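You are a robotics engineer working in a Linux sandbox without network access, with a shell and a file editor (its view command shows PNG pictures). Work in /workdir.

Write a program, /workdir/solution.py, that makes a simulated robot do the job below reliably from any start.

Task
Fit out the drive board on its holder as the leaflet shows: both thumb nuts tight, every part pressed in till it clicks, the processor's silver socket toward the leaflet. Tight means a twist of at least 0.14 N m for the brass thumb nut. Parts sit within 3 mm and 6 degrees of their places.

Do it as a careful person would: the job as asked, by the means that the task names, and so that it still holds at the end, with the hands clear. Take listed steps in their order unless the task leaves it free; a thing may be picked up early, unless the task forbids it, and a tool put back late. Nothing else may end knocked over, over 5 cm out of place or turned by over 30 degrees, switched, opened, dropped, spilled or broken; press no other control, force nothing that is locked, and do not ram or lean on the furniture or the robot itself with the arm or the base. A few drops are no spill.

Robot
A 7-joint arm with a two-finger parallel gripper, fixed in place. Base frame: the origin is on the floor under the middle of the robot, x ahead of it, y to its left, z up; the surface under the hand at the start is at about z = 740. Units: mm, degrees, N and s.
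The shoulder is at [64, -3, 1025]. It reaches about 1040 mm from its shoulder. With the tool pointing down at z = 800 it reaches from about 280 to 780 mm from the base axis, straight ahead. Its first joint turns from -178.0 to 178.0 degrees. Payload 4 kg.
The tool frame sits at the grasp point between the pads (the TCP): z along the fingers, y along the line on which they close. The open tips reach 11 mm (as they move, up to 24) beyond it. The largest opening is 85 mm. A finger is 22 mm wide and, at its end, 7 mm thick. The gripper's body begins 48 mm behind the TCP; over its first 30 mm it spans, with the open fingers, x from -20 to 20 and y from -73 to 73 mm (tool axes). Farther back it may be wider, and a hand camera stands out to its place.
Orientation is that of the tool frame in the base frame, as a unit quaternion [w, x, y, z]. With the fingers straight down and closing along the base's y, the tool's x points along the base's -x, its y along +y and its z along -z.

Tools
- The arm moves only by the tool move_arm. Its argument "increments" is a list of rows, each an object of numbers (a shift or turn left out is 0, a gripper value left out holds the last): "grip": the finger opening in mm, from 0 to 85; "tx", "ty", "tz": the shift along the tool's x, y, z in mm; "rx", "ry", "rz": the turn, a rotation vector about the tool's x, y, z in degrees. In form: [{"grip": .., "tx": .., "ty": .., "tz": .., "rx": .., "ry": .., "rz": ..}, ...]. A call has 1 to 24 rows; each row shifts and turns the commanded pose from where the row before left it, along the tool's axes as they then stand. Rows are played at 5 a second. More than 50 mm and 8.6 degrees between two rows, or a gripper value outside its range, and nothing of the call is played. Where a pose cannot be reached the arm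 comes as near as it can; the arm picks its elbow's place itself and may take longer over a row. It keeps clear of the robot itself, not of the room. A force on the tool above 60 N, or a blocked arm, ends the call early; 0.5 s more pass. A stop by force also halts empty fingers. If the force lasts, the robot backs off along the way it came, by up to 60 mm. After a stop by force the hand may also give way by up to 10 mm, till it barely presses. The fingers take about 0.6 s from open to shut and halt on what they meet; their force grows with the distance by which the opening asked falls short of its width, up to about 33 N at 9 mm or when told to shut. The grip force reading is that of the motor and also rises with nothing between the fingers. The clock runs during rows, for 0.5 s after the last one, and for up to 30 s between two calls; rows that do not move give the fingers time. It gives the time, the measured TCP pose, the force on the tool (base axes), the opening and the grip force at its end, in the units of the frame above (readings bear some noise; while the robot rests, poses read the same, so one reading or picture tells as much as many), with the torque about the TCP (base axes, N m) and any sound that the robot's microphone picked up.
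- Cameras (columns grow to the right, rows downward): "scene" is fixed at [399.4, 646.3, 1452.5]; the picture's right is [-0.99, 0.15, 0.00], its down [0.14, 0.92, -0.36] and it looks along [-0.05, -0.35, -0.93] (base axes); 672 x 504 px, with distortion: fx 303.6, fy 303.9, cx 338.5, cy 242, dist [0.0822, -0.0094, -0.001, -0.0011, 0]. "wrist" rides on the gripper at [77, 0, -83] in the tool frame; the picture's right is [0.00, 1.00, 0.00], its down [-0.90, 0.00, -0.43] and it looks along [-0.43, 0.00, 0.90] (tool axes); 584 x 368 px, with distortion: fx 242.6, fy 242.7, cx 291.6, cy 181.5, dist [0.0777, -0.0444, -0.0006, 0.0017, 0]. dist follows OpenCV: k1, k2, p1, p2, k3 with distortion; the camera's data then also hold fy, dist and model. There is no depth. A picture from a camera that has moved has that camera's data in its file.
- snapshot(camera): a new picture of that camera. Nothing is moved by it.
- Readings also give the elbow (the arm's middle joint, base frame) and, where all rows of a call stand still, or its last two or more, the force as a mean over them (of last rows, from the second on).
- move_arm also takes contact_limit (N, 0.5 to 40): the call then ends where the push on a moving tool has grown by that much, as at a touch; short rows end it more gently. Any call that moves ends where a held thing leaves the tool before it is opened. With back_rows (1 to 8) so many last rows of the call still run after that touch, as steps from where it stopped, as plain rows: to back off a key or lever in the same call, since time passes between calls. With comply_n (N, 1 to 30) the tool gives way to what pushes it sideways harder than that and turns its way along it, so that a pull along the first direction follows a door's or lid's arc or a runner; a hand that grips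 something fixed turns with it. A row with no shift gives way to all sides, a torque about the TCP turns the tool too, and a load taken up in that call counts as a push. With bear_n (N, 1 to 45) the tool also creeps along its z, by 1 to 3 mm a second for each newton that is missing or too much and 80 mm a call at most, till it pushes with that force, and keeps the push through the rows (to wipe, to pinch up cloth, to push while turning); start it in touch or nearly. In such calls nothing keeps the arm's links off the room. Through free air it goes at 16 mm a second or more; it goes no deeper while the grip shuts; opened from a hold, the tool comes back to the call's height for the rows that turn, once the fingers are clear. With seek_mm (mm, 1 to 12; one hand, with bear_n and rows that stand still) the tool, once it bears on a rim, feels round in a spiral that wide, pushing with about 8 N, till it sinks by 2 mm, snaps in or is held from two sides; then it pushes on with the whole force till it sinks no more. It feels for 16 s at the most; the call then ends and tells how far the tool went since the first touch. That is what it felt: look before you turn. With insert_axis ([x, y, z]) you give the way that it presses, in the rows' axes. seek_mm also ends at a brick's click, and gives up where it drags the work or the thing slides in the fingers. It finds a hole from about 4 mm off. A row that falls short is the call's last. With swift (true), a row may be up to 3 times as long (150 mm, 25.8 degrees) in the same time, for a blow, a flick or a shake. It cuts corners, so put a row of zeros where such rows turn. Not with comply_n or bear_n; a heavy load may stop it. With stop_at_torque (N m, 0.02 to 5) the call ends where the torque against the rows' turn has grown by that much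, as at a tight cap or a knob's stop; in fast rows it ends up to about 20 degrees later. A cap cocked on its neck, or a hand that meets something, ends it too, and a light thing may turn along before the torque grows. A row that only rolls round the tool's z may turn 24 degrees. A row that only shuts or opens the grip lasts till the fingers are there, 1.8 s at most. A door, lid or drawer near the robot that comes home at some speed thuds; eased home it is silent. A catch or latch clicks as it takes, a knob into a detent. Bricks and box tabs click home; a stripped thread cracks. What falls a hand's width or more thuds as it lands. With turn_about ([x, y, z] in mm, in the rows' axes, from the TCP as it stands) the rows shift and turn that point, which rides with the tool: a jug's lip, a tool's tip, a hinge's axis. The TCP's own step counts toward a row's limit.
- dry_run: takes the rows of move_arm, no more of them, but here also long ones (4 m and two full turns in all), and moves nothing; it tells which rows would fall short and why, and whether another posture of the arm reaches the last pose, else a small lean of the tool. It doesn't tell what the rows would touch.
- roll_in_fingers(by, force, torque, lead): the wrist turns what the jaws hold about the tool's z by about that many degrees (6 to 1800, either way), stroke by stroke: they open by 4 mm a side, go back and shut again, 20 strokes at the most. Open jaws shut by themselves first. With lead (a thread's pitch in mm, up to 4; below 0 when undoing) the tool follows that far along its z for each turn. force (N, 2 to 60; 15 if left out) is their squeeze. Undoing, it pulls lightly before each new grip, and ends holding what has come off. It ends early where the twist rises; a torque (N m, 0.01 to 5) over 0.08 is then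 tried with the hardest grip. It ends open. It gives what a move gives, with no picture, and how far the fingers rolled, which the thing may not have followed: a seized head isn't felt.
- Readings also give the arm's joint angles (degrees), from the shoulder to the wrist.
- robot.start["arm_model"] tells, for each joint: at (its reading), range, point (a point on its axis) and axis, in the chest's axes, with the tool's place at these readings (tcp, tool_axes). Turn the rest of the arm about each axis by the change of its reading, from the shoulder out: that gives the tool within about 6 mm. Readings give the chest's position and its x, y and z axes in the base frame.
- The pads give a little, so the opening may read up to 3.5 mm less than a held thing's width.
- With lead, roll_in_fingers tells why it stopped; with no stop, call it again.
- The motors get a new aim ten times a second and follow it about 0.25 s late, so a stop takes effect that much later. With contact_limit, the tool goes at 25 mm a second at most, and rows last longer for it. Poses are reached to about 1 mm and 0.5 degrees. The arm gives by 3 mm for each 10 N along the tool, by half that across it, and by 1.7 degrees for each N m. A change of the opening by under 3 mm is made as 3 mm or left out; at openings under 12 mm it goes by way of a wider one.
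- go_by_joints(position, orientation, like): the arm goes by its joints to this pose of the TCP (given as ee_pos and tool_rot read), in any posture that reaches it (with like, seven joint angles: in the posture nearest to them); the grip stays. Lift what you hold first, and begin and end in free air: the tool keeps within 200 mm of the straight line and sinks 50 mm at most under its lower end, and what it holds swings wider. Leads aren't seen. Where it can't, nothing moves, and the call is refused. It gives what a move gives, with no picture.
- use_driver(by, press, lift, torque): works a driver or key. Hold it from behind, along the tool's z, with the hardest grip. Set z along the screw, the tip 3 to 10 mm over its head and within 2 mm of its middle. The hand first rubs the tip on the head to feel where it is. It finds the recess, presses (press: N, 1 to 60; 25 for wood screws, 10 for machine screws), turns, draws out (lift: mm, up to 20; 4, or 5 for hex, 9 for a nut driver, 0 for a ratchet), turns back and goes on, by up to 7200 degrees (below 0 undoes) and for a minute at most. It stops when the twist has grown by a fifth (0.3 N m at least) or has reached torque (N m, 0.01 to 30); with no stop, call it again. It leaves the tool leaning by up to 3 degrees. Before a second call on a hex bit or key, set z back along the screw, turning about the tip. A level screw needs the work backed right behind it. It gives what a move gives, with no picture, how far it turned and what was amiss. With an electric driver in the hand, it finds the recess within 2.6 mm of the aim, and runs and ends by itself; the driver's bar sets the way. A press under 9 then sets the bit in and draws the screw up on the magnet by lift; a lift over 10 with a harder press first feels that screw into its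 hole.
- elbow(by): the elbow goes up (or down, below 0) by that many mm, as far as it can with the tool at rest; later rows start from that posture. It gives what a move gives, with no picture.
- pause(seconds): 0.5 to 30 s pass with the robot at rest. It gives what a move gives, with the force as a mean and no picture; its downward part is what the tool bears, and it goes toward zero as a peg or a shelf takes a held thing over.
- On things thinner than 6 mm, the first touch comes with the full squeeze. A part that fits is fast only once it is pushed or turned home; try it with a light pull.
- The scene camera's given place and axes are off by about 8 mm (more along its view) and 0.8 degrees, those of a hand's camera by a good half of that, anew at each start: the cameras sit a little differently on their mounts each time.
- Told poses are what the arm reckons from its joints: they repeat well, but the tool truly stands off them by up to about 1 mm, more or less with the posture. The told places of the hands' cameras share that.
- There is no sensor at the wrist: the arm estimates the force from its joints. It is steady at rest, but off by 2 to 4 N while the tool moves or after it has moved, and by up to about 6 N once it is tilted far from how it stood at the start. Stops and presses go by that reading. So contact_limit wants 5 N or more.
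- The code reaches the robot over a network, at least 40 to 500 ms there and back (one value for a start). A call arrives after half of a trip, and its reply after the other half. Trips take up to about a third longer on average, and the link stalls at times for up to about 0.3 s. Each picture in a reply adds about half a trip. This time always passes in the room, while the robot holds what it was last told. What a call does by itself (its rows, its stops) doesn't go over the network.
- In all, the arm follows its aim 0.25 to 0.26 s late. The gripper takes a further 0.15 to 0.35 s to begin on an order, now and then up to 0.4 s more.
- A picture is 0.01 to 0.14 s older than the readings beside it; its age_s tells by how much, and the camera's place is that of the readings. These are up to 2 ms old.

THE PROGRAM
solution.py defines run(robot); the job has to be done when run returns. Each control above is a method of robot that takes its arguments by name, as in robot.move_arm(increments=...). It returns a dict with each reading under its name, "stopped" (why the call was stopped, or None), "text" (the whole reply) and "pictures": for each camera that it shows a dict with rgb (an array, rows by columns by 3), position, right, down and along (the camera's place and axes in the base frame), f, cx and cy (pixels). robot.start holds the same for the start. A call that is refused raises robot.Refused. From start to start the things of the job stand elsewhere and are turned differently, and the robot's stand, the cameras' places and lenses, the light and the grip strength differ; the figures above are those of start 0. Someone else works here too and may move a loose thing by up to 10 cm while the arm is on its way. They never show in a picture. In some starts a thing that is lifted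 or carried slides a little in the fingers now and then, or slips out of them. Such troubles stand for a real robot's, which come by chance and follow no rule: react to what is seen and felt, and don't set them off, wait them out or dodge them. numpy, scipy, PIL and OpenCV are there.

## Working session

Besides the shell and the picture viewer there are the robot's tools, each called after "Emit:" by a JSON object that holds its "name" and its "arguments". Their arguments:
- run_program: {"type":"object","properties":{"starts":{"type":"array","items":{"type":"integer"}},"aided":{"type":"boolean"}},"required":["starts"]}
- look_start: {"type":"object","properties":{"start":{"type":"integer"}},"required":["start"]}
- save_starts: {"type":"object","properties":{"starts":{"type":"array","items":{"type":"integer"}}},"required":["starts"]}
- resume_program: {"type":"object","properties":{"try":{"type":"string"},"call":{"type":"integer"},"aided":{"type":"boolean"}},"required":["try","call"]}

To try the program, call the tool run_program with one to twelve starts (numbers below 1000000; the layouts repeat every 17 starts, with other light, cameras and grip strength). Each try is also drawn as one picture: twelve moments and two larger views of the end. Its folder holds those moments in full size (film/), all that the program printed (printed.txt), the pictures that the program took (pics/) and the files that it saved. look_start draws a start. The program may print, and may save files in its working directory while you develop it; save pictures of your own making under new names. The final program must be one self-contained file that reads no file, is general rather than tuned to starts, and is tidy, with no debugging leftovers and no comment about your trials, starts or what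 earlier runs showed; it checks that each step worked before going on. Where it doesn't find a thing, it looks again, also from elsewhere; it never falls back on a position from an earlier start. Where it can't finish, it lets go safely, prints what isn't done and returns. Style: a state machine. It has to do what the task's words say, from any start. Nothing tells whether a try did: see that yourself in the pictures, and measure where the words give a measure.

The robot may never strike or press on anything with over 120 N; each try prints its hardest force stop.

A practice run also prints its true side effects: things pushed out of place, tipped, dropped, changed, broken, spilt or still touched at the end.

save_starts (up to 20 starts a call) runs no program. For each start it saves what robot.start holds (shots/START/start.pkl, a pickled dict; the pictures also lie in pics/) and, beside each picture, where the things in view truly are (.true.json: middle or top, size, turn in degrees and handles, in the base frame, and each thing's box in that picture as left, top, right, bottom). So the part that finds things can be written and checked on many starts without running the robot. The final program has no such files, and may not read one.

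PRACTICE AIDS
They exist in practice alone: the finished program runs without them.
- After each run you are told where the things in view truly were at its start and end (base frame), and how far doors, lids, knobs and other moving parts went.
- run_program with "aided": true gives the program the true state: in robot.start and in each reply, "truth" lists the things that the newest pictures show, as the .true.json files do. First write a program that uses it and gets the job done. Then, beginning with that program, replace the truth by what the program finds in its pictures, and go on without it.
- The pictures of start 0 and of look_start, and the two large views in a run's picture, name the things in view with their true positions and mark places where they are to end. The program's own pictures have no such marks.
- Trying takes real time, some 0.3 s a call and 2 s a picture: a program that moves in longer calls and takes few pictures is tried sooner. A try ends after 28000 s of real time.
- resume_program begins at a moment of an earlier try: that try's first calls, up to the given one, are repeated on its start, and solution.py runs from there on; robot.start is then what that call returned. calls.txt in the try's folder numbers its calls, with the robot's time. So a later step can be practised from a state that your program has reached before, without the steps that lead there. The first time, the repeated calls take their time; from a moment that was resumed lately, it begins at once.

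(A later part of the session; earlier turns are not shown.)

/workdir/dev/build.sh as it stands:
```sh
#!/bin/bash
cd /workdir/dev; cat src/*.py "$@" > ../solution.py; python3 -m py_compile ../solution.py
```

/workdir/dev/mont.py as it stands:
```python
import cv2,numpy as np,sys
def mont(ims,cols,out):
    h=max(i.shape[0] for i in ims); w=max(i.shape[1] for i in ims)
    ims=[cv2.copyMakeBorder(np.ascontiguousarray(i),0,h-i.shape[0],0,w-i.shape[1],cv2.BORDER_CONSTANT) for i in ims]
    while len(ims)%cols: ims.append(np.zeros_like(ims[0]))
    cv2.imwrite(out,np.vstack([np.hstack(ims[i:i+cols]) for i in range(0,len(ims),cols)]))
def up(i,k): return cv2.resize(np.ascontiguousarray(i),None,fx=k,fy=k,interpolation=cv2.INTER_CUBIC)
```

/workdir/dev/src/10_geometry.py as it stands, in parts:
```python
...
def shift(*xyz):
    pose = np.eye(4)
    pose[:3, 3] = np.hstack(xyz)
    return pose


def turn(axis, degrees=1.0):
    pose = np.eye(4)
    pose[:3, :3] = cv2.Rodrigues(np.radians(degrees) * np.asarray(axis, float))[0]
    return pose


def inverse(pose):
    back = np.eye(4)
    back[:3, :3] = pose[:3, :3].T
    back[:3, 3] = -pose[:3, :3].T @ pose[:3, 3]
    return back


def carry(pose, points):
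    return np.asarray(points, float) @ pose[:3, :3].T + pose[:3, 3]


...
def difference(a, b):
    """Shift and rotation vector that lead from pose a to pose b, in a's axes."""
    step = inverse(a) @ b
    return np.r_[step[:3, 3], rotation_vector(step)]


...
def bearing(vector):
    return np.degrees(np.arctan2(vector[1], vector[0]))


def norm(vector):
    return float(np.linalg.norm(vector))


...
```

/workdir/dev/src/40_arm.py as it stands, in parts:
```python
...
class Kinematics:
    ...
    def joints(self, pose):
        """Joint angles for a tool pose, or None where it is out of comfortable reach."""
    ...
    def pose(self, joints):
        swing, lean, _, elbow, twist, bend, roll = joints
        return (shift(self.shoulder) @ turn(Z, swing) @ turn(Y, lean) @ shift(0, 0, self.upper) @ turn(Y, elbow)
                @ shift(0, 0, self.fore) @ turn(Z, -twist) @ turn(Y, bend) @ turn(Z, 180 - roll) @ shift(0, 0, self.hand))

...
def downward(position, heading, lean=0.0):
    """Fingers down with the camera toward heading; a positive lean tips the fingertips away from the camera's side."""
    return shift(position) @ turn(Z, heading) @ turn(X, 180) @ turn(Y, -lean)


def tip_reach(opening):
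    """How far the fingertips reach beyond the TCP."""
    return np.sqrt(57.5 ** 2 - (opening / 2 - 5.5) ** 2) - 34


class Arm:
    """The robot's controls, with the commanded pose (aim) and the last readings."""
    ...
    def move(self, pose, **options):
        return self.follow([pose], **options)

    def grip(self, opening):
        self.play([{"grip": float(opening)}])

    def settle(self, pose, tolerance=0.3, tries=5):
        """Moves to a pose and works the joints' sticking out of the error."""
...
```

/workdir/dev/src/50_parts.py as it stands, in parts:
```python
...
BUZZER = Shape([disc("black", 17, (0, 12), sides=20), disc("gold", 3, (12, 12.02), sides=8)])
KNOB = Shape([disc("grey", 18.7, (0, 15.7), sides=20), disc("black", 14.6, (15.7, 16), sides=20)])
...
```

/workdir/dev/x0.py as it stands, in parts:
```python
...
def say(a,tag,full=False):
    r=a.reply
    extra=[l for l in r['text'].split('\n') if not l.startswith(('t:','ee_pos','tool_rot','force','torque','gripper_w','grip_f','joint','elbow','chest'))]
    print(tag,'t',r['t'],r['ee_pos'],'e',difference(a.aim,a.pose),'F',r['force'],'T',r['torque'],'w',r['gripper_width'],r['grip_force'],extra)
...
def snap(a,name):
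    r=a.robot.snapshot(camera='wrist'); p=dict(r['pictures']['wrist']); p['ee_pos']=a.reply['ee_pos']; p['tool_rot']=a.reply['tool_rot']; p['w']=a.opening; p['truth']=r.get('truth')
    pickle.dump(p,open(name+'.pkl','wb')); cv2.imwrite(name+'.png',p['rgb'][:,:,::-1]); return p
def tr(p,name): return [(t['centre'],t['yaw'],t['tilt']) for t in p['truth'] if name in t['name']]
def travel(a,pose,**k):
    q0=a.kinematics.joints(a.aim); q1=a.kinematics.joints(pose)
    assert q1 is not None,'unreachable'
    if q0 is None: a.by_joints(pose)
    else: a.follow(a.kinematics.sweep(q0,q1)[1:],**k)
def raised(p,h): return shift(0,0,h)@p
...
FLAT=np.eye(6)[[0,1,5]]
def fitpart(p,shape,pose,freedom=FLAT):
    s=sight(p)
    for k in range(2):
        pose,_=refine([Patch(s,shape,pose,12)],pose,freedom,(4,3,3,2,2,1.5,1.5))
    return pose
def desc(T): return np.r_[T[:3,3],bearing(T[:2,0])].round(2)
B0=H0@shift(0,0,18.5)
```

Emit:
{"name": "resume_program", "arguments": {"try": "012_start0", "call": 105, "aided": true}}

```text
start 0: the program ran to its end; ended at 379 s after 18 calls; force stops 0; side effects: none; picture: runs/013_start0/film.png
truly, at the start (base frame, mm): green drive board middle [566.0, 505.0, 754.0], turned -119.0 degrees; brass thumb nut middle [700.0, 376.0, 747.0], turned 135.0 degrees; brass thumb nut middle [422.0, 102.0, 747.0], turned -146.0 degrees; blue processor module middle [446.0, 322.0, 747.0], turned -7.0 degrees; red motor driver middle [600.0, -82.0, 747.0], turned 89.0 degrees; purple motor driver middle [343.0, 4.0, 747.0], turned 10.0 degrees; white motor driver middle [767.0, -50.0, 747.0], turned 148.0 degrees; orange relay middle [435.0, 178.0, 748.0], turned 92.0 degrees; round buzzer middle [645.0, 256.0, 749.0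], turned 141.0 degrees; yellow fuse middle [604.0, 44.0, 742.0], turned 67.0 degrees; green terminal block middle [579.0, 333.0, 746.0], turned -114.0 degrees; green terminal block middle [521.0, 21.0, 746.0], turned 51.0 degrees; grey speed knob middle [639.0, -82.0, 748.0], turned 28.0 degrees
truly, at the end (base frame, mm): green drive board middle [570.0, 195.0, 772.0], turned -90.0 degrees; brass thumb nut middle [700.0, 376.0, 747.0], turned 135.0 degrees; brass thumb nut middle [519.0, 271.0, 767.0], turned -178.0 degrees; blue processor module middle [574.0, 261.0, 769.0], turned -90.0 degrees; red motor driver middle [600.0, -82.0, 747.0], turned 89.0 degrees; purple motor driver middle [343.0, 4.0, 747.0], turned 10.0 degrees; orange relay middle [435.0, 178.0, 748.0], turned 92.0 degrees; round buzzer middle [645.0, 256.0, 749.0], turned 141.0 degrees; yellow fuse middle [604.0, 44.0, 742.0], turned 67.0 degrees; green terminal block middle [579.0, 333.0, 746.0], turned -114.0 degrees; green terminal block middle [521.0, 21.0, 746.0], turned 51.0 degrees; grey speed knob middle [639.0, -82.0, 748.0], turned 28.0 degrees; grey fuse stand middle [690.0, 120.0, 744.0], turned -90.0 degrees; board leaflet middle [871.0, 194.0, 873.0], turned -87.0 degrees; small gripper middle [515.0, -155.0, 801.0], turned -90.0 degrees; wooden gripper stand middle [515.0, -155.0, 786.0], turned -90.0 degrees
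seek t 360.0 [573.9, 261.0, 791.1] e [ 1.91  0.78  4.7  -0.   -1.14 -0.58] F [0.3, 1.5, 9.2] T [-0.14, 0.25, -0.29] w 18.0 32.9 ['mean force: [4.03, 1.33, 7.88]', 'the tool went since the first touch: [1.7, -1.2, -4.6]']
2.5000000000001137
[([573.0, 261.0, 771.0], -90.0, 2)]
open t 362.3 [573.8, 261.0, 791.1] e [-0.1  -0.    0.    0.11  0.23 -0.  ] F [1.9, 1.0, 1.6] T [-0.16, 0.17, 0.0] w 27.9 0.1 ['mean force: [2.22, 0.85, 1.15]']
up t 363.3 [574.0, 258.4, 820.5] e [ 0.2   2.58  5.61  0.24 -0.23  0.46] F [3.6, -1.1, -0.8] T [0.25, 0.48, 0.0] w 27.9 0.0 []
[([573.0, 261.0, 771.0], -90.0, 1)]
down t 367.2 [574.1, 258.5, 800.3] e [0. 0. 0. 0. 0. 0.] F [1.4, 0.4, -0.6] T [0.09, 0.06, -0.01] w 0.0 22.8 ["stopped in row 1: the force on the tool changed by as much as was asked; the commanded pose now lies on the row's line, as far along as the tool got"]
11.700000000000045
push t 368.2 [574.2, 258.6, 800.2] e [ 0.03 -0.1  -2.4   0.11  0.11 -0.  ] F [0.2, -0.3, 3.8] T [0.05, 0.13, -0.01] w 0.0 23.6 []
11.600000000000136
push t 369.2 [574.3, 258.6, 800.1] e [ 0.06 -0.09 -4.8   0.11  0.11 -0.  ] F [-1.0, -1.1, 7.0] T [0.06, 0.17, 0.0] w 0.0 23.5 []
11.500000000000114
push t 370.2 [574.3, 258.8, 799.1] e [ 0.01 -0.29 -6.3   0.11  0.11 -0.  ] F [-1.9, -1.9, 9.4] T [0.07, 0.21, -0.04] w 0.0 22.9 []
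10.500000000000114
push t 371.2 [574.4, 258.4, 798.2] e [ 0.06  0.12 -7.91  0.11  0.23 -0.  ] F [-3.1, -1.8, 12.4] T [-0.05, 0.21, -0.02] w 0.0 22.8 ['heard: snap']
9.600000000000136
push t 372.2 [574.3, 258.4, 798.0] e [ -0.11   0.12 -10.2    0.11   0.23  -0.  ] F [-3.7, -2.6, 15.7] T [-0.01, 0.26, -0.03] w 0.0 23.1 []
9.400000000000091
push t 373.2 [574.3, 258.4, 797.9] e [ -0.18   0.13 -12.6    0.11   0.23  -0.  ] F [-5.5, -3.6, 20.5] T [-0.02, 0.29, -0.02] w 0.0 22.7 []
9.300000000000068
push t 374.3 [574.3, 258.4, 797.8] e [ -0.25   0.13 -15.     0.11   0.23  -0.  ] F [-6.5, -4.1, 23.7] T [-0.03, 0.33, -0.01] w 0.0 23.4 []
9.200000000000045
push t 375.2 [574.3, 258.4, 797.8] e [ -0.33   0.13 -17.5    0.11   0.34  -0.  ] F [-7.7, -4.7, 27.1] T [-0.04, 0.38, -0.01] w 0.0 22.6 []
9.200000000000045
push t 376.2 [574.4, 258.5, 797.7] e [ -0.3    0.04 -19.9    0.11   0.34  -0.  ] F [-9.4, -5.6, 31.9] T [-0.09, 0.39, 0.0] w 0.0 23.3 []
9.100000000000136
[([574.0, 261.0, 769.0], -90.0, 0)]
```

```bash
cd /workdir; python3 -c "
import cv2
i=cv2.imread('runs/013_start0/film.png'); print(i.shape)
h=i.shape[0]
cv2.imwrite('dev/m0.png',i[int(h*0.5):])"; tail -3 runs/013*/calls.txt; ls runs/013_start0 runs/013_start0/film
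```

```text
(1000, 1280, 3)
121 376.2 s move_arm
122 378.0 s move_arm
123 378.2 s snapshot
runs/013_start0:
c6.pkl
c6.png
c7.pkl
c7.png
c8.pkl
c8.png
calls.txt
film
film.png
pics
printed.txt
solution.py

runs/013_start0/film:
00_329s.png
01_329s.png
02_329s.png
03_360s.png
04_360s.png
05_360s.png
06_360s.png
07_360s.png
08_360s.png
09_379s.png
10_379s.png
11_379s.png
```

View /workdir/dev/m0.png

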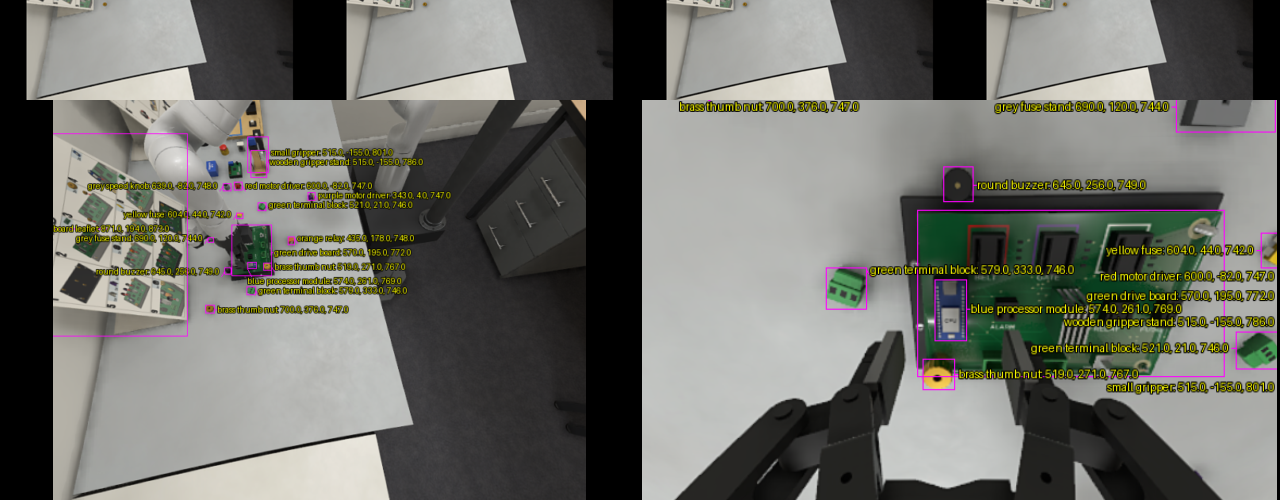

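```bash
cd /workdir/dev; cat >> x0.py <<'EOF'
def touch(a,depth,limit=5):
    start=a.aim; goal=raised(start,-depth)
    ok=a.move(goal,step=50,contact_limit=limit)
    if not ok: a.aim=raised(start,a.pose[2,3]-start[2,3])
    return not ok
def resync(a):
    if norm(difference(a.aim,a.pose)[:3])>1.3: a.aim=a.pose
def pick(a,shape,P,heading_of,tipz,w,name,fr=FLAT,wide=14):
    G=lambda P:downward(carry(P,[0,0,tipz+tip_reach(w)]),heading_of(P))
    travel(a,raised(G(P),45),opening=w+wide); resync(a); p=snap(a,name+'0')
    P=fitpart(p,shape,P,fr); print(name,desc(P))
    a.move(raised(G(P),20)); a.settle(G(P),tries=2); a.grip(w-4); a.grip(0); say(a,'grip'); p=snap(a,name+'1')
    hold=inverse(a.pose)@P; hold[1,3]=0
    a.move(raised(a.aim,70),step=25); return hold
EOF
cat > x2.py <<'EOF'
def feel(a,T,name,n,step):
    a.settle(raised(T,10),tolerance=0.25); print(difference(a.pose,raised(T,10))); p=snap(a,name+'2'); print(tr(p,name))
    touch(a,12); print('touch',a.pose[2,3]-T[2,3]); a.move(raised(a.aim,-2)); say(a,'bear')
    z0=a.pose[2,3]
    for i in range(n):
        a.move(a.aim@turn(Z,step)); print(i,round(bearing(a.pose[:2,0])),(a.pose[:3,3]-T[:3,3]),a.force,a.reply['torque'][2],a.reply.get('heard'))
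        if a.pose[2,3]<z0-0.8: break
    p=snap(a,name+'3'); print(tr(p,name))
    for i in range(8):
        a.move(raised(a.aim,-2.5)); say(a,'push'); print(a.pose[2,3]-T[2,3])
        if a.force[2]>25: break
    a.move(raised(a.aim,a.pose[2,3]-a.aim[2,3])); a.grip(28); a.move(raised(a.aim,55)); p=snap(a,name+'4'); print(tr(p,name))
def run(robot):
    a=Arm(robot); K=a.kinematics
    a.move(raised(a.aim,30))
    hold=pick(a,BUZZER,shift(645,256,746),lambda P:0,1.5,17,'buzzer',FLAT[:2])
    T=B0@shift(-30,0,8.4)@turn(Z,90+60)@inverse(hold)
    travel(a,raised(T,40)); feel(a,T,'buzzer',40,5)
    hold=pick(a,KNOB,shift(639,-82,740),lambda P:0,4,18.7,'knob',FLAT[:2])
    T=B0@shift(42,-44,7)@turn(Z,90+60)@inverse(hold)
    travel(a,raised(T,40)); feel(a,T,'knob',40,5)
EOF
./build.sh x0.py x2.py
```

```text
(no output)
```

Emit:
{"name": "resume_program", "arguments": {"try": "013_start0", "call": 122, "aided": true}}

```text
start 0: the program ran to its end; ended at 537 s after 146 calls; force stops 0; side effects: none; picture: runs/014_start0/film.png
truly, at the start (base frame, mm): green drive board middle [566.0, 505.0, 754.0], turned -119.0 degrees; brass thumb nut middle [700.0, 376.0, 747.0], turned 135.0 degrees; brass thumb nut middle [422.0, 102.0, 747.0], turned -146.0 degrees; blue processor module middle [446.0, 322.0, 747.0], turned -7.0 degrees; red motor driver middle [600.0, -82.0, 747.0], turned 89.0 degrees; purple motor driver middle [343.0, 4.0, 747.0], turned 10.0 degrees; white motor driver middle [767.0, -50.0, 747.0], turned 148.0 degrees; orange relay middle [435.0, 178.0, 748.0], turned 92.0 degrees; round buzzer middle [645.0, 256.0, 749.0], turned 141.0 degrees; yellow fuse middle [604.0, 44.0, 742.0], turned 67.0 degrees; green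 terminal block middle [579.0, 333.0, 746.0], turned -114.0 degrees; green terminal block middle [521.0, 21.0, 746.0], turned 51.0 degrees; grey speed knob middle [639.0, -82.0, 748.0], turned 28.0 degrees
truly, at the end (base frame, mm): green drive board middle [571.0, 195.0, 772.0], turned -90.0 degrees; brass thumb nut middle [700.0, 376.0, 747.0], turned 135.0 degrees; brass thumb nut middle [519.0, 271.0, 767.0], turned -173.0 degrees; blue processor module middle [574.0, 261.0, 769.0], turned -90.0 degrees; red motor driver middle [600.0, -82.0, 747.0], turned 89.0 degrees; purple motor driver middle [343.0, 4.0, 747.0], turned 10.0 degrees; white motor driver middle [767.0, -50.0, 747.0], turned 148.0 degrees; orange relay middle [435.0, 178.0, 748.0], turned 92.0 degrees; round buzzer middle [617.0, 220.0, 769.0], turned 176.0 degrees; yellow fuse middle [604.0, 44.0, 742.0], turned 67.0 degrees; green terminal block middle [579.0, 333.0, 746.0], turned -114.0 degrees; green terminal block middle [521.0, 21.0, 746.0], turned 51.0 degrees; grey speed knob middle [529.0, 153.0, 775.0], turned -110.0 degrees; grey fuse stand middle [690.0, 120.0, 744.0], turned -90.0 degrees; small gripper middle [515.0, -155.0, 801.0], turned -90.0 degrees; wooden gripper stand middle [515.0, -155.0, 786.0], turned -90.0 degrees
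None
17 -30 [-1.61  0.49 10.2 ] [3.  2.  2.6] 0.0 None
18 -34 [-1.31  0.49 10.2 ] [1.1 0.8 4.5] -0.03 None
19 -40 [-1.41  0.69 10.2 ] [1.4 0.8 5.4] -0.07 None
20 -44 [-1.31  0.19 10.1 ] [1.4 0.5 4. ] 0.0 None
21 -50 [-1.81  0.59 10.1 ] [2.7 0.2 5.1] -0.01 None
22 -55 [-1.51  0.69 10.1 ] [3.4 1.8 4.9] -0.01 None
23 -60 [-1.31  0.79 10.1 ] [ 1.8 -0.1  4.4] 0.02 None
24 -65 [-1.51  1.09 10.2 ] [2.4 2.2 4.2] -0.07 None
25 -70 [-1.21  1.09 10.2 ] [3.9 0.5 3.6] -0.05 None
26 -75 [-1.51  1.19 10.4 ] [2.5 0.  4.6] 0.01 None
27 -79 [-1.11  1.19 10.4 ] [0.9 1.5 4.3] -0.05 None
28 -84 [-1.21  1.29 10.4 ] [3.2 2.  5.9] -0.07 None
29 -89 [-1.21  1.29 10.4 ] [ 3.8 -1.3  7.7] -0.03 None
30 -94 [-1.31  1.39 10.5 ] [2.9 0.2 4.7] -0.03 None
31 -100 [-0.91  1.29 10.5 ] [3.6 1.3 7. ] 0.03 None
32 -104 [-1.01  1.29 10.5 ] [2.8 2.7 7.4] -0.02 None
33 -109 [-0.91  1.19 10.6 ] [ 4.1 -1.   5.8] -0.01 None
34 -114 [-0.81  1.29 10.6 ] [2.3 1.7 3.7] 0.03 None
35 -119 [-0.71  1.09 10.6 ] [2.4 0.1 4. ] -0.02 None
36 -124 [-0.41  0.89 10.5 ] [ 2.5 -1.2  4.7] -0.01 None
37 -129 [-0.31  0.69 10.4 ] [2.5 1.  5.8] 0.03 None
38 -134 [-0.41  0.49 10.4 ] [1.9 2.  4.7] 0.05 None
39 -140 [-0.21  0.39 10.5 ] [4.3 2.1 6.8] 0.11 None
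[([526.0, 155.0, 784.0], -113.0, 3)]
push t 525.9 [525.0, 153.6, 803.3] e [-0.66 -0.1  -5.   -0.02 -0.45  0.18] F [4.1, 1.4, 10.1] T [-0.06, 0.44, 0.12] w 18.9 32.6 []
10.19977282150262
push t 526.9 [525.4, 153.8, 803.1] e [-1.1  -0.2  -7.3  -0.02 -0.45  0.18] F [1.8, 0.8, 16.2] T [0.02, 0.27, 0.1] w 18.9 32.8 []
9.999772821502688
push t 527.9 [526.0, 153.8, 803.2] e [-1.57 -0.57 -9.9   0.02 -0.56  0.18] F [1.1, 0.7, 19.3] T [-0.03, 0.3, 0.1] w 18.9 33.1 []
10.099772821502711
push t 528.9 [526.5, 154.1, 802.8] e [ -2.15  -0.65 -12.     0.06  -0.67   0.18] F [1.4, 0.9, 22.3] T [-0.11, 0.3, 0.09] w 19.2 32.6 []
9.69977282150262
push t 529.9 [527.5, 154.6, 800.1] e [ -3.23  -0.92 -11.8    0.1   -0.78   0.18] F [4.4, -0.9, 20.2] T [0.1, 0.46, 0.1] w 18.9 31.9 []
6.999772821502688
push t 530.9 [528.7, 152.8, 794.6] e [-2.97 -3.09 -8.81  0.31 -0.7   0.18] F [5.0, -2.9, 12.8] T [0.23, -0.08, 0.12] w 18.9 32.7 []
1.4997728215026882
push t 531.9 [528.6, 152.5, 792.4] e [-2.7  -3.25 -9.11  0.14 -0.88  0.18] F [4.1, -3.6, 14.6] T [0.3, 0.05, 0.16] w 18.9 32.7 []
-0.7002271784973573
push t 532.9 [528.4, 152.4, 790.0] e [-2.48 -3.2  -9.21  0.31 -0.7   0.18] F [5.8, -3.3, 17.6] T [0.07, 0.31, 0.11] w 18.9 33.1 ['heard: snap']
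-3.1002271784973345
[([529.0, 153.0, 775.0], -110.0, 0)]
```

```bash
cd /workdir; cat runs/014*/printed.txt | cut -c1-200
```

```text
buzzer [644.58 257.65 746.     0.  ]
grip t 388.1 [644.6, 257.3, 771.8] e [-0.04  0.27 -0.92  0.17 -0.07 -0.04] F [5.2, 1.4, -1.7] T [-0.18, 0.62, -0.05] w 16.7 32.7 ['mean force: [5.18, 1.39, -1.69]']
[ 0.69  0.08 -0.31 -0.06  0.4  -0.27]
[([569.0, 225.0, 780.0], -160.0, 0)]
touch 6.701793766815285
bear t 402.1 [569.5, 225.6, 799.7] e [ 0.32 -0.16 -2.    0.11  0.1   0.5 ] F [1.0, -0.9, 3.0] T [-0.02, 0.34, 0.01] w 16.7 32.8 []
0 55 [0.38 0.14 6.7 ] [1.6 0.8 3.1] -0.06 None
1 50 [ 0.88 -0.06  6.9 ] [ 1.2 -2.1  2. ] 0.04 None
2 45 [ 0.98 -0.36  6.9 ] [ 1.8 -0.5  3.5] 0.02 None
3 40 [ 0.78 -0.36  6.9 ] [3.5 0.  2.7] -0.02 None
4 35 [ 0.68 -0.46  6.9 ] [ 2.8 -1.4  2.2] -0.04 None
5 30 [ 0.68 -1.06  6.6 ] [1.1 0.4 2.3] 0.01 None
6 25 [ 0.58 -0.76  6.6 ] [ 2.1 -0.8  4.4] -0.04 None
7 20 [ 0.48 -0.86  6.6 ] [1.8 1.  5.3] 0.0 None
8 15 [ 0.48 -0.26  6.8 ] [ 2.8 -0.3  3.2] 0.01 None
9 10 [ 0.78 -0.66  6.8 ] [ 0.5 -0.4  2.3] 0.01 None
10 5 [ 0.38 -0.86  6.9 ] [ 3.4 -0.7  3.3] 0.1 None
11 0 [ 0.58 -0.96  6.9 ] [ 1.1 -0.4  3.8] 0.08 None
12 -5 [ 0.38 -0.56  6.9 ] [ 1.4 -0.8  4.8] 0.06 None
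13 -10 [ 0.48 -0.86  6.9 ] [ 1.  -0.5  2. ] 0.04 None
14 -15 [ 0.68 -0.16  7.  ] [ 2.8 -2.3  3.2] 0.01 None
15 -20 [ 0.88 -0.36  7.  ] [ 1.9 -0.9  4. ] -0.04 None
16 -25 [ 0.58 -0.56  7.  ] [ 2.3 -0.2  3.7] 0.0 None
17 -30 [ 0.38 -0.76  7.  ] [ 0.6 -1.8  3.6] -0.04 None
18 -35 [ 0.38 -0.66  6.9 ] [ 1.1 -2.4  1.9] -0.1 None
19 -40 [ 0.38 -0.46  6.9 ] [ 1.7 -0.2  3.9] -0.04 None
20 -45 [ 0.48 -0.16  6.9 ] [-0.1 -0.2  5. ] -0.02 None
21 -50 [ 0.28 -0.26  6.9 ] [0.3 0.4 4.4] -0.05 None
22 -55 [-0.02 -0.46  6.9 ] [2.1 0.5 2.2] -0.02 None
23 -60 [-0.22 -0.76  6.8 ] [1.6 0.  3.1] -0.03 None
24 -65 [-0.22 -0.76  6.8 ] [ 0.6 -0.4  2.5] -0.02 None
25 -70 [ 0.08 -0.46  6.8 ] [0.6 1.3 5.5] 0.04 None
26 -75 [ 0.08 -0.46  6.8 ] [0.4 0.4 3.4] -0.03 None
27 -80 [ 0.28 -0.56  7.  ] [ 1.1 -1.8  4.8] 0.0 None
28 -85 [ 0.48 -0.86  7.1 ] [-0.6 -0.3  3.3] 0.02 None
29 -90 [ 0.38 -1.06  7.1 ] [ 0.8 -1.1  2. ] 0.04 None
30 -95 [ 0.48 -0.36  7.1 ] [ 1.5 -0.9  1.6] -0.05 None
31 -100 [ 0.58 -0.56  7.1 ] [ 1.6 -2.2  5.7] -0.11 None
32 -105 [ 0.48 -0.96  7.1 ] [1.4 0.  4.7] -0.11 None
33 -110 [ 0.98 -0.26  6.9 ] [-0.7  0.2  4.3] -0.05 None
34 -115 [ 0.58 -0.16  6.9 ] [ 0.9 -1.6  3.5] -0.08 None
35 -120 [ 0.68 -0.36  6.9 ] [ 0.1 -0.2  3.9] -0.04 None
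36 -125 [ 0.68 -0.56  6.9 ] [ 1.6 -0.4  3.8] -0.03 None
37 -130 [0.38 0.04 7.  ] [1.  0.1 6. ] -0.06 None
38 -135 [0.18 0.24 7.  ] [0.6 2.  3.7] -0.08 None
39 -140 [0.18 0.14 7.  ] [1.9 1.8 4.1] -0.06 None
[([570.0, 226.0, 777.0], 0.0, 1)]
push t 443.9 [569.6, 225.9, 800.0] e [-0.49  0.4  -4.81  0.08 -0.13  0.01] F [-0.1, 0.2, 8.6] T [-0.14, 0.32, -0.04] w 16.7 33.1 []
7.00179376681524
push t 444.9 [569.6, 225.9, 800.0] e [-0.47  0.37 -7.31  0.11 -0.24  0.01] F [-1.2, -0.3, 12.1] T [-0.15, 0.33, -0.06] w 16.7 32.9 []
7.00179376681524
push t 445.9 [569.7, 225.9, 800.0] e [-0.53  0.29 -9.81  0.11 -0.24  0.01] F [-3.0, -0.9, 17.3] T [-0.16, 0.38, -0.03] w 16.7 33.2 []
7.00179376681524
push t 446.9 [569.7, 225.9, 800.0] e [ -0.51   0.26 -12.31   0.05  -0.39   0.01] F [-4.0, -1.5, 20.8] T [-0.14, 0.4, -0.03] w 16.7 33.1 []
7.00179376681524
push t 447.9 [570.3, 226.1, 798.2] e [ -1.09   0.02 -13.01   0.13  -0.6    0.01] F [-2.9, -0.9, 21.1] T [-0.03, 0.52, -0.05] w 16.7 33.0 []
5.201793766815285
push t 448.9 [570.5, 226.3, 796.3] e [ -1.37   0.04 -13.61   0.13  -0.6    0.01] F [-2.3, -1.0, 22.8] T [-0.09, 0.52, 0.0] w 16.7 32.1 []
3.3017937668151944
push t 449.9 [570.8, 226.9, 794.1] e [ -1.98   0.3  -13.92   0.02  -0.64   0.01] F [-2.0, 0.2, 22.7] T [-0.24, 0.45, 0.04] w 16.7 33.0 []
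1.1017937668152626
push t 450.9 [571.0, 226.9, 792.3] e [ -2.13   0.16 -14.62   0.06  -0.75   0.01] F [-1.8, -0.8, 22.2] T [-0.02, 0.46, 0.07] w 16.7 32.6 []
-0.6982062331848056
[([569.0, 224.0, 777.0], -1.0, 0)]
knob [638.77 -80.53 740.     0.  ]
grip t 469.8 [638.7, -80.7, 767.3] e [-0.27 -0.06 -0.09 -0.05  0.11 -0.07] F [0.8, 1.2, -2.1] T [-0.06, 0.01, 0.04] w 18.9 32.8 ['mean force: [0.91, 1.26, -2.14]']
[ 0.22 -0.23  0.2  -0.01 -0.35  0.44]
[([526.0, 153.0, 784.0], 88.0, 1)]
touch 9.69977282150262
bear t 484.1 [525.6, 153.4, 802.8] e [ 0.69  0.96 -2.   -0.42  0.42 -0.15] F [1.9, 0.9, 2.7] T [-0.28, -0.24, 0.07] w 18.9 33.4 []
0 55 [ 0.79 -0.11  9.6 ] [7.5 1.3 2.9] 0.04 None
1 50 [ 0.99 -0.41  9.4 ] [ 8.1 -2.6  3.6] -0.02 None
2 46 [ 1.29 -0.51  9.4 ] [ 5.7 -1.4  4.6] -0.09 None
3 40 [ 1.29 -0.31  9.5 ] [5.6 0.6 2.3] -0.07 None
4 35 [ 1.09 -0.71  9.7 ] [7.2 0.8 2.6] -0.05 None
5 30 [-0.41 -0.91 10.1 ] [ 3.9 -2.4  5.6] -0.09 None
6 25 [-1.11 -0.31 10.3 ] [3.9 2.3 2.2] -0.12 None
7 20 [-1.51  0.09 10.2 ] [ 3.1 -0.3  3.5] -0.13 None
8 16 [-1.41  0.59 10.1 ] [ 2.8 -1.1  3. ] -0.05 None
9 10 [-1.51  0.49 10.1 ] [ 3.9 -1.3  3.1] -0.05 None
10 6 [-1.61  0.49 10.1 ] [1.8 2.3 2.9] -0.04 None
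11 0 [-1.31  0.59 10.1 ] [1.2 3.1 5.3] -0.07 None
12 -4 [-1.71  0.29 10.1 ] [ 1.5 -0.2  3.2] -0.07 None
13 -9 [-1.41  0.79 10.1 ] [1.4 0.8 4.6] -0.02 None
14 -15 [-1.51  0.49 10.1 ] [1.5 3.4 5.6] -0.03 None
15 -19 [-1.41  0.79 10.1 ] [2.1 0.2 4.4] -0.07 None
16 -24 [-1.31  0.49 10.2 ] [2.2 2.1 4.1] -0.01 None
17 -30 [-1.61  0.49 10.2 ] [3.  2.  2.6] 0.0 None
18 -34 [-1.31  0.49 10.2 ] [1.1 0.8 4.5] -0.03 None
19 -40 [-1.41  0.69 10.2 ] [1.4 0.8 5.4] -0.07 None
20 -44 [-1.31  0.19 10.1 ] [1.4 0.5 4. ] 0.0 None
21 -50 [-1.81  0.59 10.1 ] [2.7 0.2 5.1] -0.01 None
22 -55 [-1.51  0.69 10.1 ] [3.4 1.8 4.9] -0.01 None
23 -60 [-1.31  0.79 10.1 ] [ 1.8 -0.1  4.4] 0.02 None
24 -65 [-1.51  1.09 10.2 ] [2.4 2.2 4.2] -0.07 None
25 -70 [-1.21  1.09 10.2 ] [3.9 0.5 3.6] -0.05 None
26 -75 [-1.51  1.19 10.4 ] [2.5 0.  4.6] 0.01 None
27 -79 [-1.11  1.19 10.4 ] [0.9 1.5 4.3] -0.05 None
28 -84 [-1.21  1.29 10.4 ] [3.2 2.  5.9] -0.07 None
29 -89 [-1.21  1.29 10.4 ] [ 3.8 -1.3  7.7] -0.03 None
30 -94 [-1.31  1.39 10.5 ] [2.9 0.2 4.7] -0.03 None
31 -100 [-0.91  1.29 10.5 ] [3.6 1.3 7. ] 0.03 None
32 -104 [-1.01  1.29 10.5 ] [2.8 2.7 7.4] -0.02 None
33 -109 [-0.91  1.19 10.6 ] [ 4.1 -1.   5.8] -0.01 None
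34 -114 [-0.81  1.29 10.6 ] [2.3 1.7 3.7] 0.03 None
35 -119 [-0.71  1.09 10.6 ] [2.4 0.1 4. ] -0.02 None
36 -124 [-0.41  0.89 10.5 ] [ 2.5 -1.2  4.7] -0.01 None
37 -129 [-0.31  0.69 10.4 ] [2.5 1.  5.8] 0.03 None
38 -134 [-0.41  0.49 10.4 ] [1.9 2.  4.7] 0.05 None
39 -140 [-0.21  0.39 10.5 ] [4.3 2.1 6.8] 0.11 None
[([526.0, 155.0, 784.0], -113.0, 3)]
push t 525.9 [525.0, 153.6, 803.3] e [-0.66 -0.1  -5.   -0.02 -0.45  0.18] F [4.1, 1.4, 10.1] T [-0.06, 0.44, 0.12] w 18.9 32.6 []
10.19977282150262
push t 526.9 [525.4, 153.8, 803.1] e [-1.1  -0.2  -7.3  -0.02 -0.45  0.18] F [1.8, 0.8, 16.2] T [0.02, 0.27, 0.1] w 18.9 32.8 []
9.999772821502688
push t 527.9 [526.0, 153.8, 803.2] e [-1.57 -0.57 -9.9   0.02 -0.56  0.18] F [1.1, 0.7, 19.3] T [-0.03, 0.3, 0.1] w 18.9 33.1 []
10.099772821502711
push t 528.9 [526.5, 154.1, 802.8] e [ -2.15  -0.65 -12.     0.06  -0.67   0.18] F [1.4, 0.9, 22.3] T [-0.11, 0.3, 0.09] w 19.2 32.6 []
9.69977282150262
push t 529.9 [527.5, 154.6, 800.1] e [ -3.23  -0.92 -11.8    0.1   -0.78   0.18] F [4.4, -0.9, 20.2] T [0.1, 0.46, 0.1] w 18.9 31.9 []
6.999772821502688
push t 530.9 [528.7, 152.8, 794.6] e [-2.97 -3.09 -8.81  0.31 -0.7   0.18] F [5.0, -2.9, 12.8] T [0.23, -0.08, 0.12] w 18.9 32.7 []
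1.4997728215026882
push t 531.9 [528.6, 152.5, 792.4] e [-2.7  -3.25 -9.11  0.14 -0.88  0.18] F [4.1, -3.6, 14.6] T [0.3, 0.05, 0.16] w 18.9 32.7 []
-0.7002271784973573
push t 532.9 [528.4, 152.4, 790.0] e [-2.48 -3.2  -9.21  0.31 -0.7   0.18] F [5.8, -3.3, 17.6] T [0.07, 0.31, 0.11] w 18.9 33.1 ['heard: snap']
-3.1002271784973345
[([529.0, 153.0, 775.0], -110.0, 0)]
```

```bash
cd /workdir/dev; cat > x2.py <<'EOF'
def run(robot):
    a=Arm(robot); K=a.kinematics
    a.grip(85); n=0
    for heading in (0,90,-90,-135,135,45):
        for bx in (-45,45):
            for by in ((-30,30) if heading in (0,90,-90) else (0,)):
                c=carry(B0,[bx,by,0]); d=np.array([np.cos(np.radians(heading)),np.sin(np.radians(heading)),0])
                G=downward(c-d*(62 if abs(heading)<100 else 50)+[0,0,62],heading)
                if K.joints(G) is None: print('no',heading,bx,by); continue
                travel(a,G); snap(a,'v%02d'%n); n+=1
    G=downward([690-70,120,790],0); travel(a,raised(G,40)); a.move(raised(G,30)); snap(a,'s0')
    G=downward([690,120+70,820],-90); travel(a,G); snap(a,'s1')
    G=downward([690,120-70,780],90); travel(a,raised(G,40)); a.move(G); snap(a,'s2')
EOF
./build.sh x0.py x2.py
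```

```text
(no output)
```

Emit:
{"name": "resume_program", "arguments": {"try": "007_start0", "call": 23, "aided": false}}

```text
start 0: the program ran to its end; ended at 133 s after 47 calls; force stops 0; side effects: none; picture: runs/015_start0/film.png
truly, at the start (base frame, mm): green drive board middle [566.0, 505.0, 754.0], turned -119.0 degrees; brass thumb nut middle [700.0, 376.0, 747.0], turned 135.0 degrees; brass thumb nut middle [422.0, 102.0, 747.0], turned -146.0 degrees; blue processor module middle [446.0, 322.0, 747.0], turned -7.0 degrees; red motor driver middle [600.0, -82.0, 747.0], turned 89.0 degrees; purple motor driver middle [343.0, 4.0, 747.0], turned 10.0 degrees; white motor driver middle [767.0, -50.0, 747.0], turned 148.0 degrees; orange relay middle [435.0, 178.0, 748.0], turned 92.0 degrees; round buzzer middle [645.0, 256.0, 749.0], turned 141.0 degrees; yellow fuse middle [604.0, 44.0, 742.0], turned 67.0 degrees; green terminal block middle [579.0, 333.0, 746.0], turned -114.0 degrees; green terminal block middle [521.0, 21.0, 746.0], turned 51.0 degrees; grey speed knob middle [639.0, -82.0, 748.0], turned 28.0 degrees
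truly, at the end (base frame, mm): green drive board middle [570.0, 195.0, 772.0], turned -90.0 degrees; brass thumb nut middle [700.0, 376.0, 747.0], turned 135.0 degrees; brass thumb nut middle [422.0, 102.0, 747.0], turned -146.0 degrees; blue processor module middle [446.0, 322.0, 747.0], turned -7.0 degrees; red motor driver middle [600.0, -82.0, 747.0], turned 89.0 degrees; purple motor driver middle [343.0, 4.0, 747.0], turned 10.0 degrees; white motor driver middle [767.0, -50.0, 747.0], turned 148.0 degrees; orange relay middle [435.0, 178.0, 748.0], turned 92.0 degrees; round buzzer middle [645.0, 256.0, 749.0], turned 141.0 degrees; yellow fuse middle [604.0, 44.0, 742.0], turned 67.0 degrees; green terminal block middle [579.0, 333.0, 746.0], turned -114.0 degrees; green terminal block middle [521.0, 21.0, 746.0], turned 51.0 degrees; grey speed knob middle [639.0, -82.0, 748.0], turned 28.0 degrees; grey fuse stand middle [690.0, 120.0, 744.0], turned -90.0 degrees; arm battery middle [685.0, -165.0, 753.0], turned -90.0 degrees; servo controller middle [605.0, -155.0, 751.0], turned -90.0 degrees
no -135 -45 0
```

```bash
cd /workdir/dev; python3 -c "
from mont import *
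import glob
f=sorted(glob.glob('../runs/015*/v*.png')); print(len(f))
ims=[cv2.imread(f[i])[:240,60:520] for i in (0,3,5,6,9,13)]
mont([up(i,1.0) for i in ims],3,'m0.png')"
```

```text
17
```

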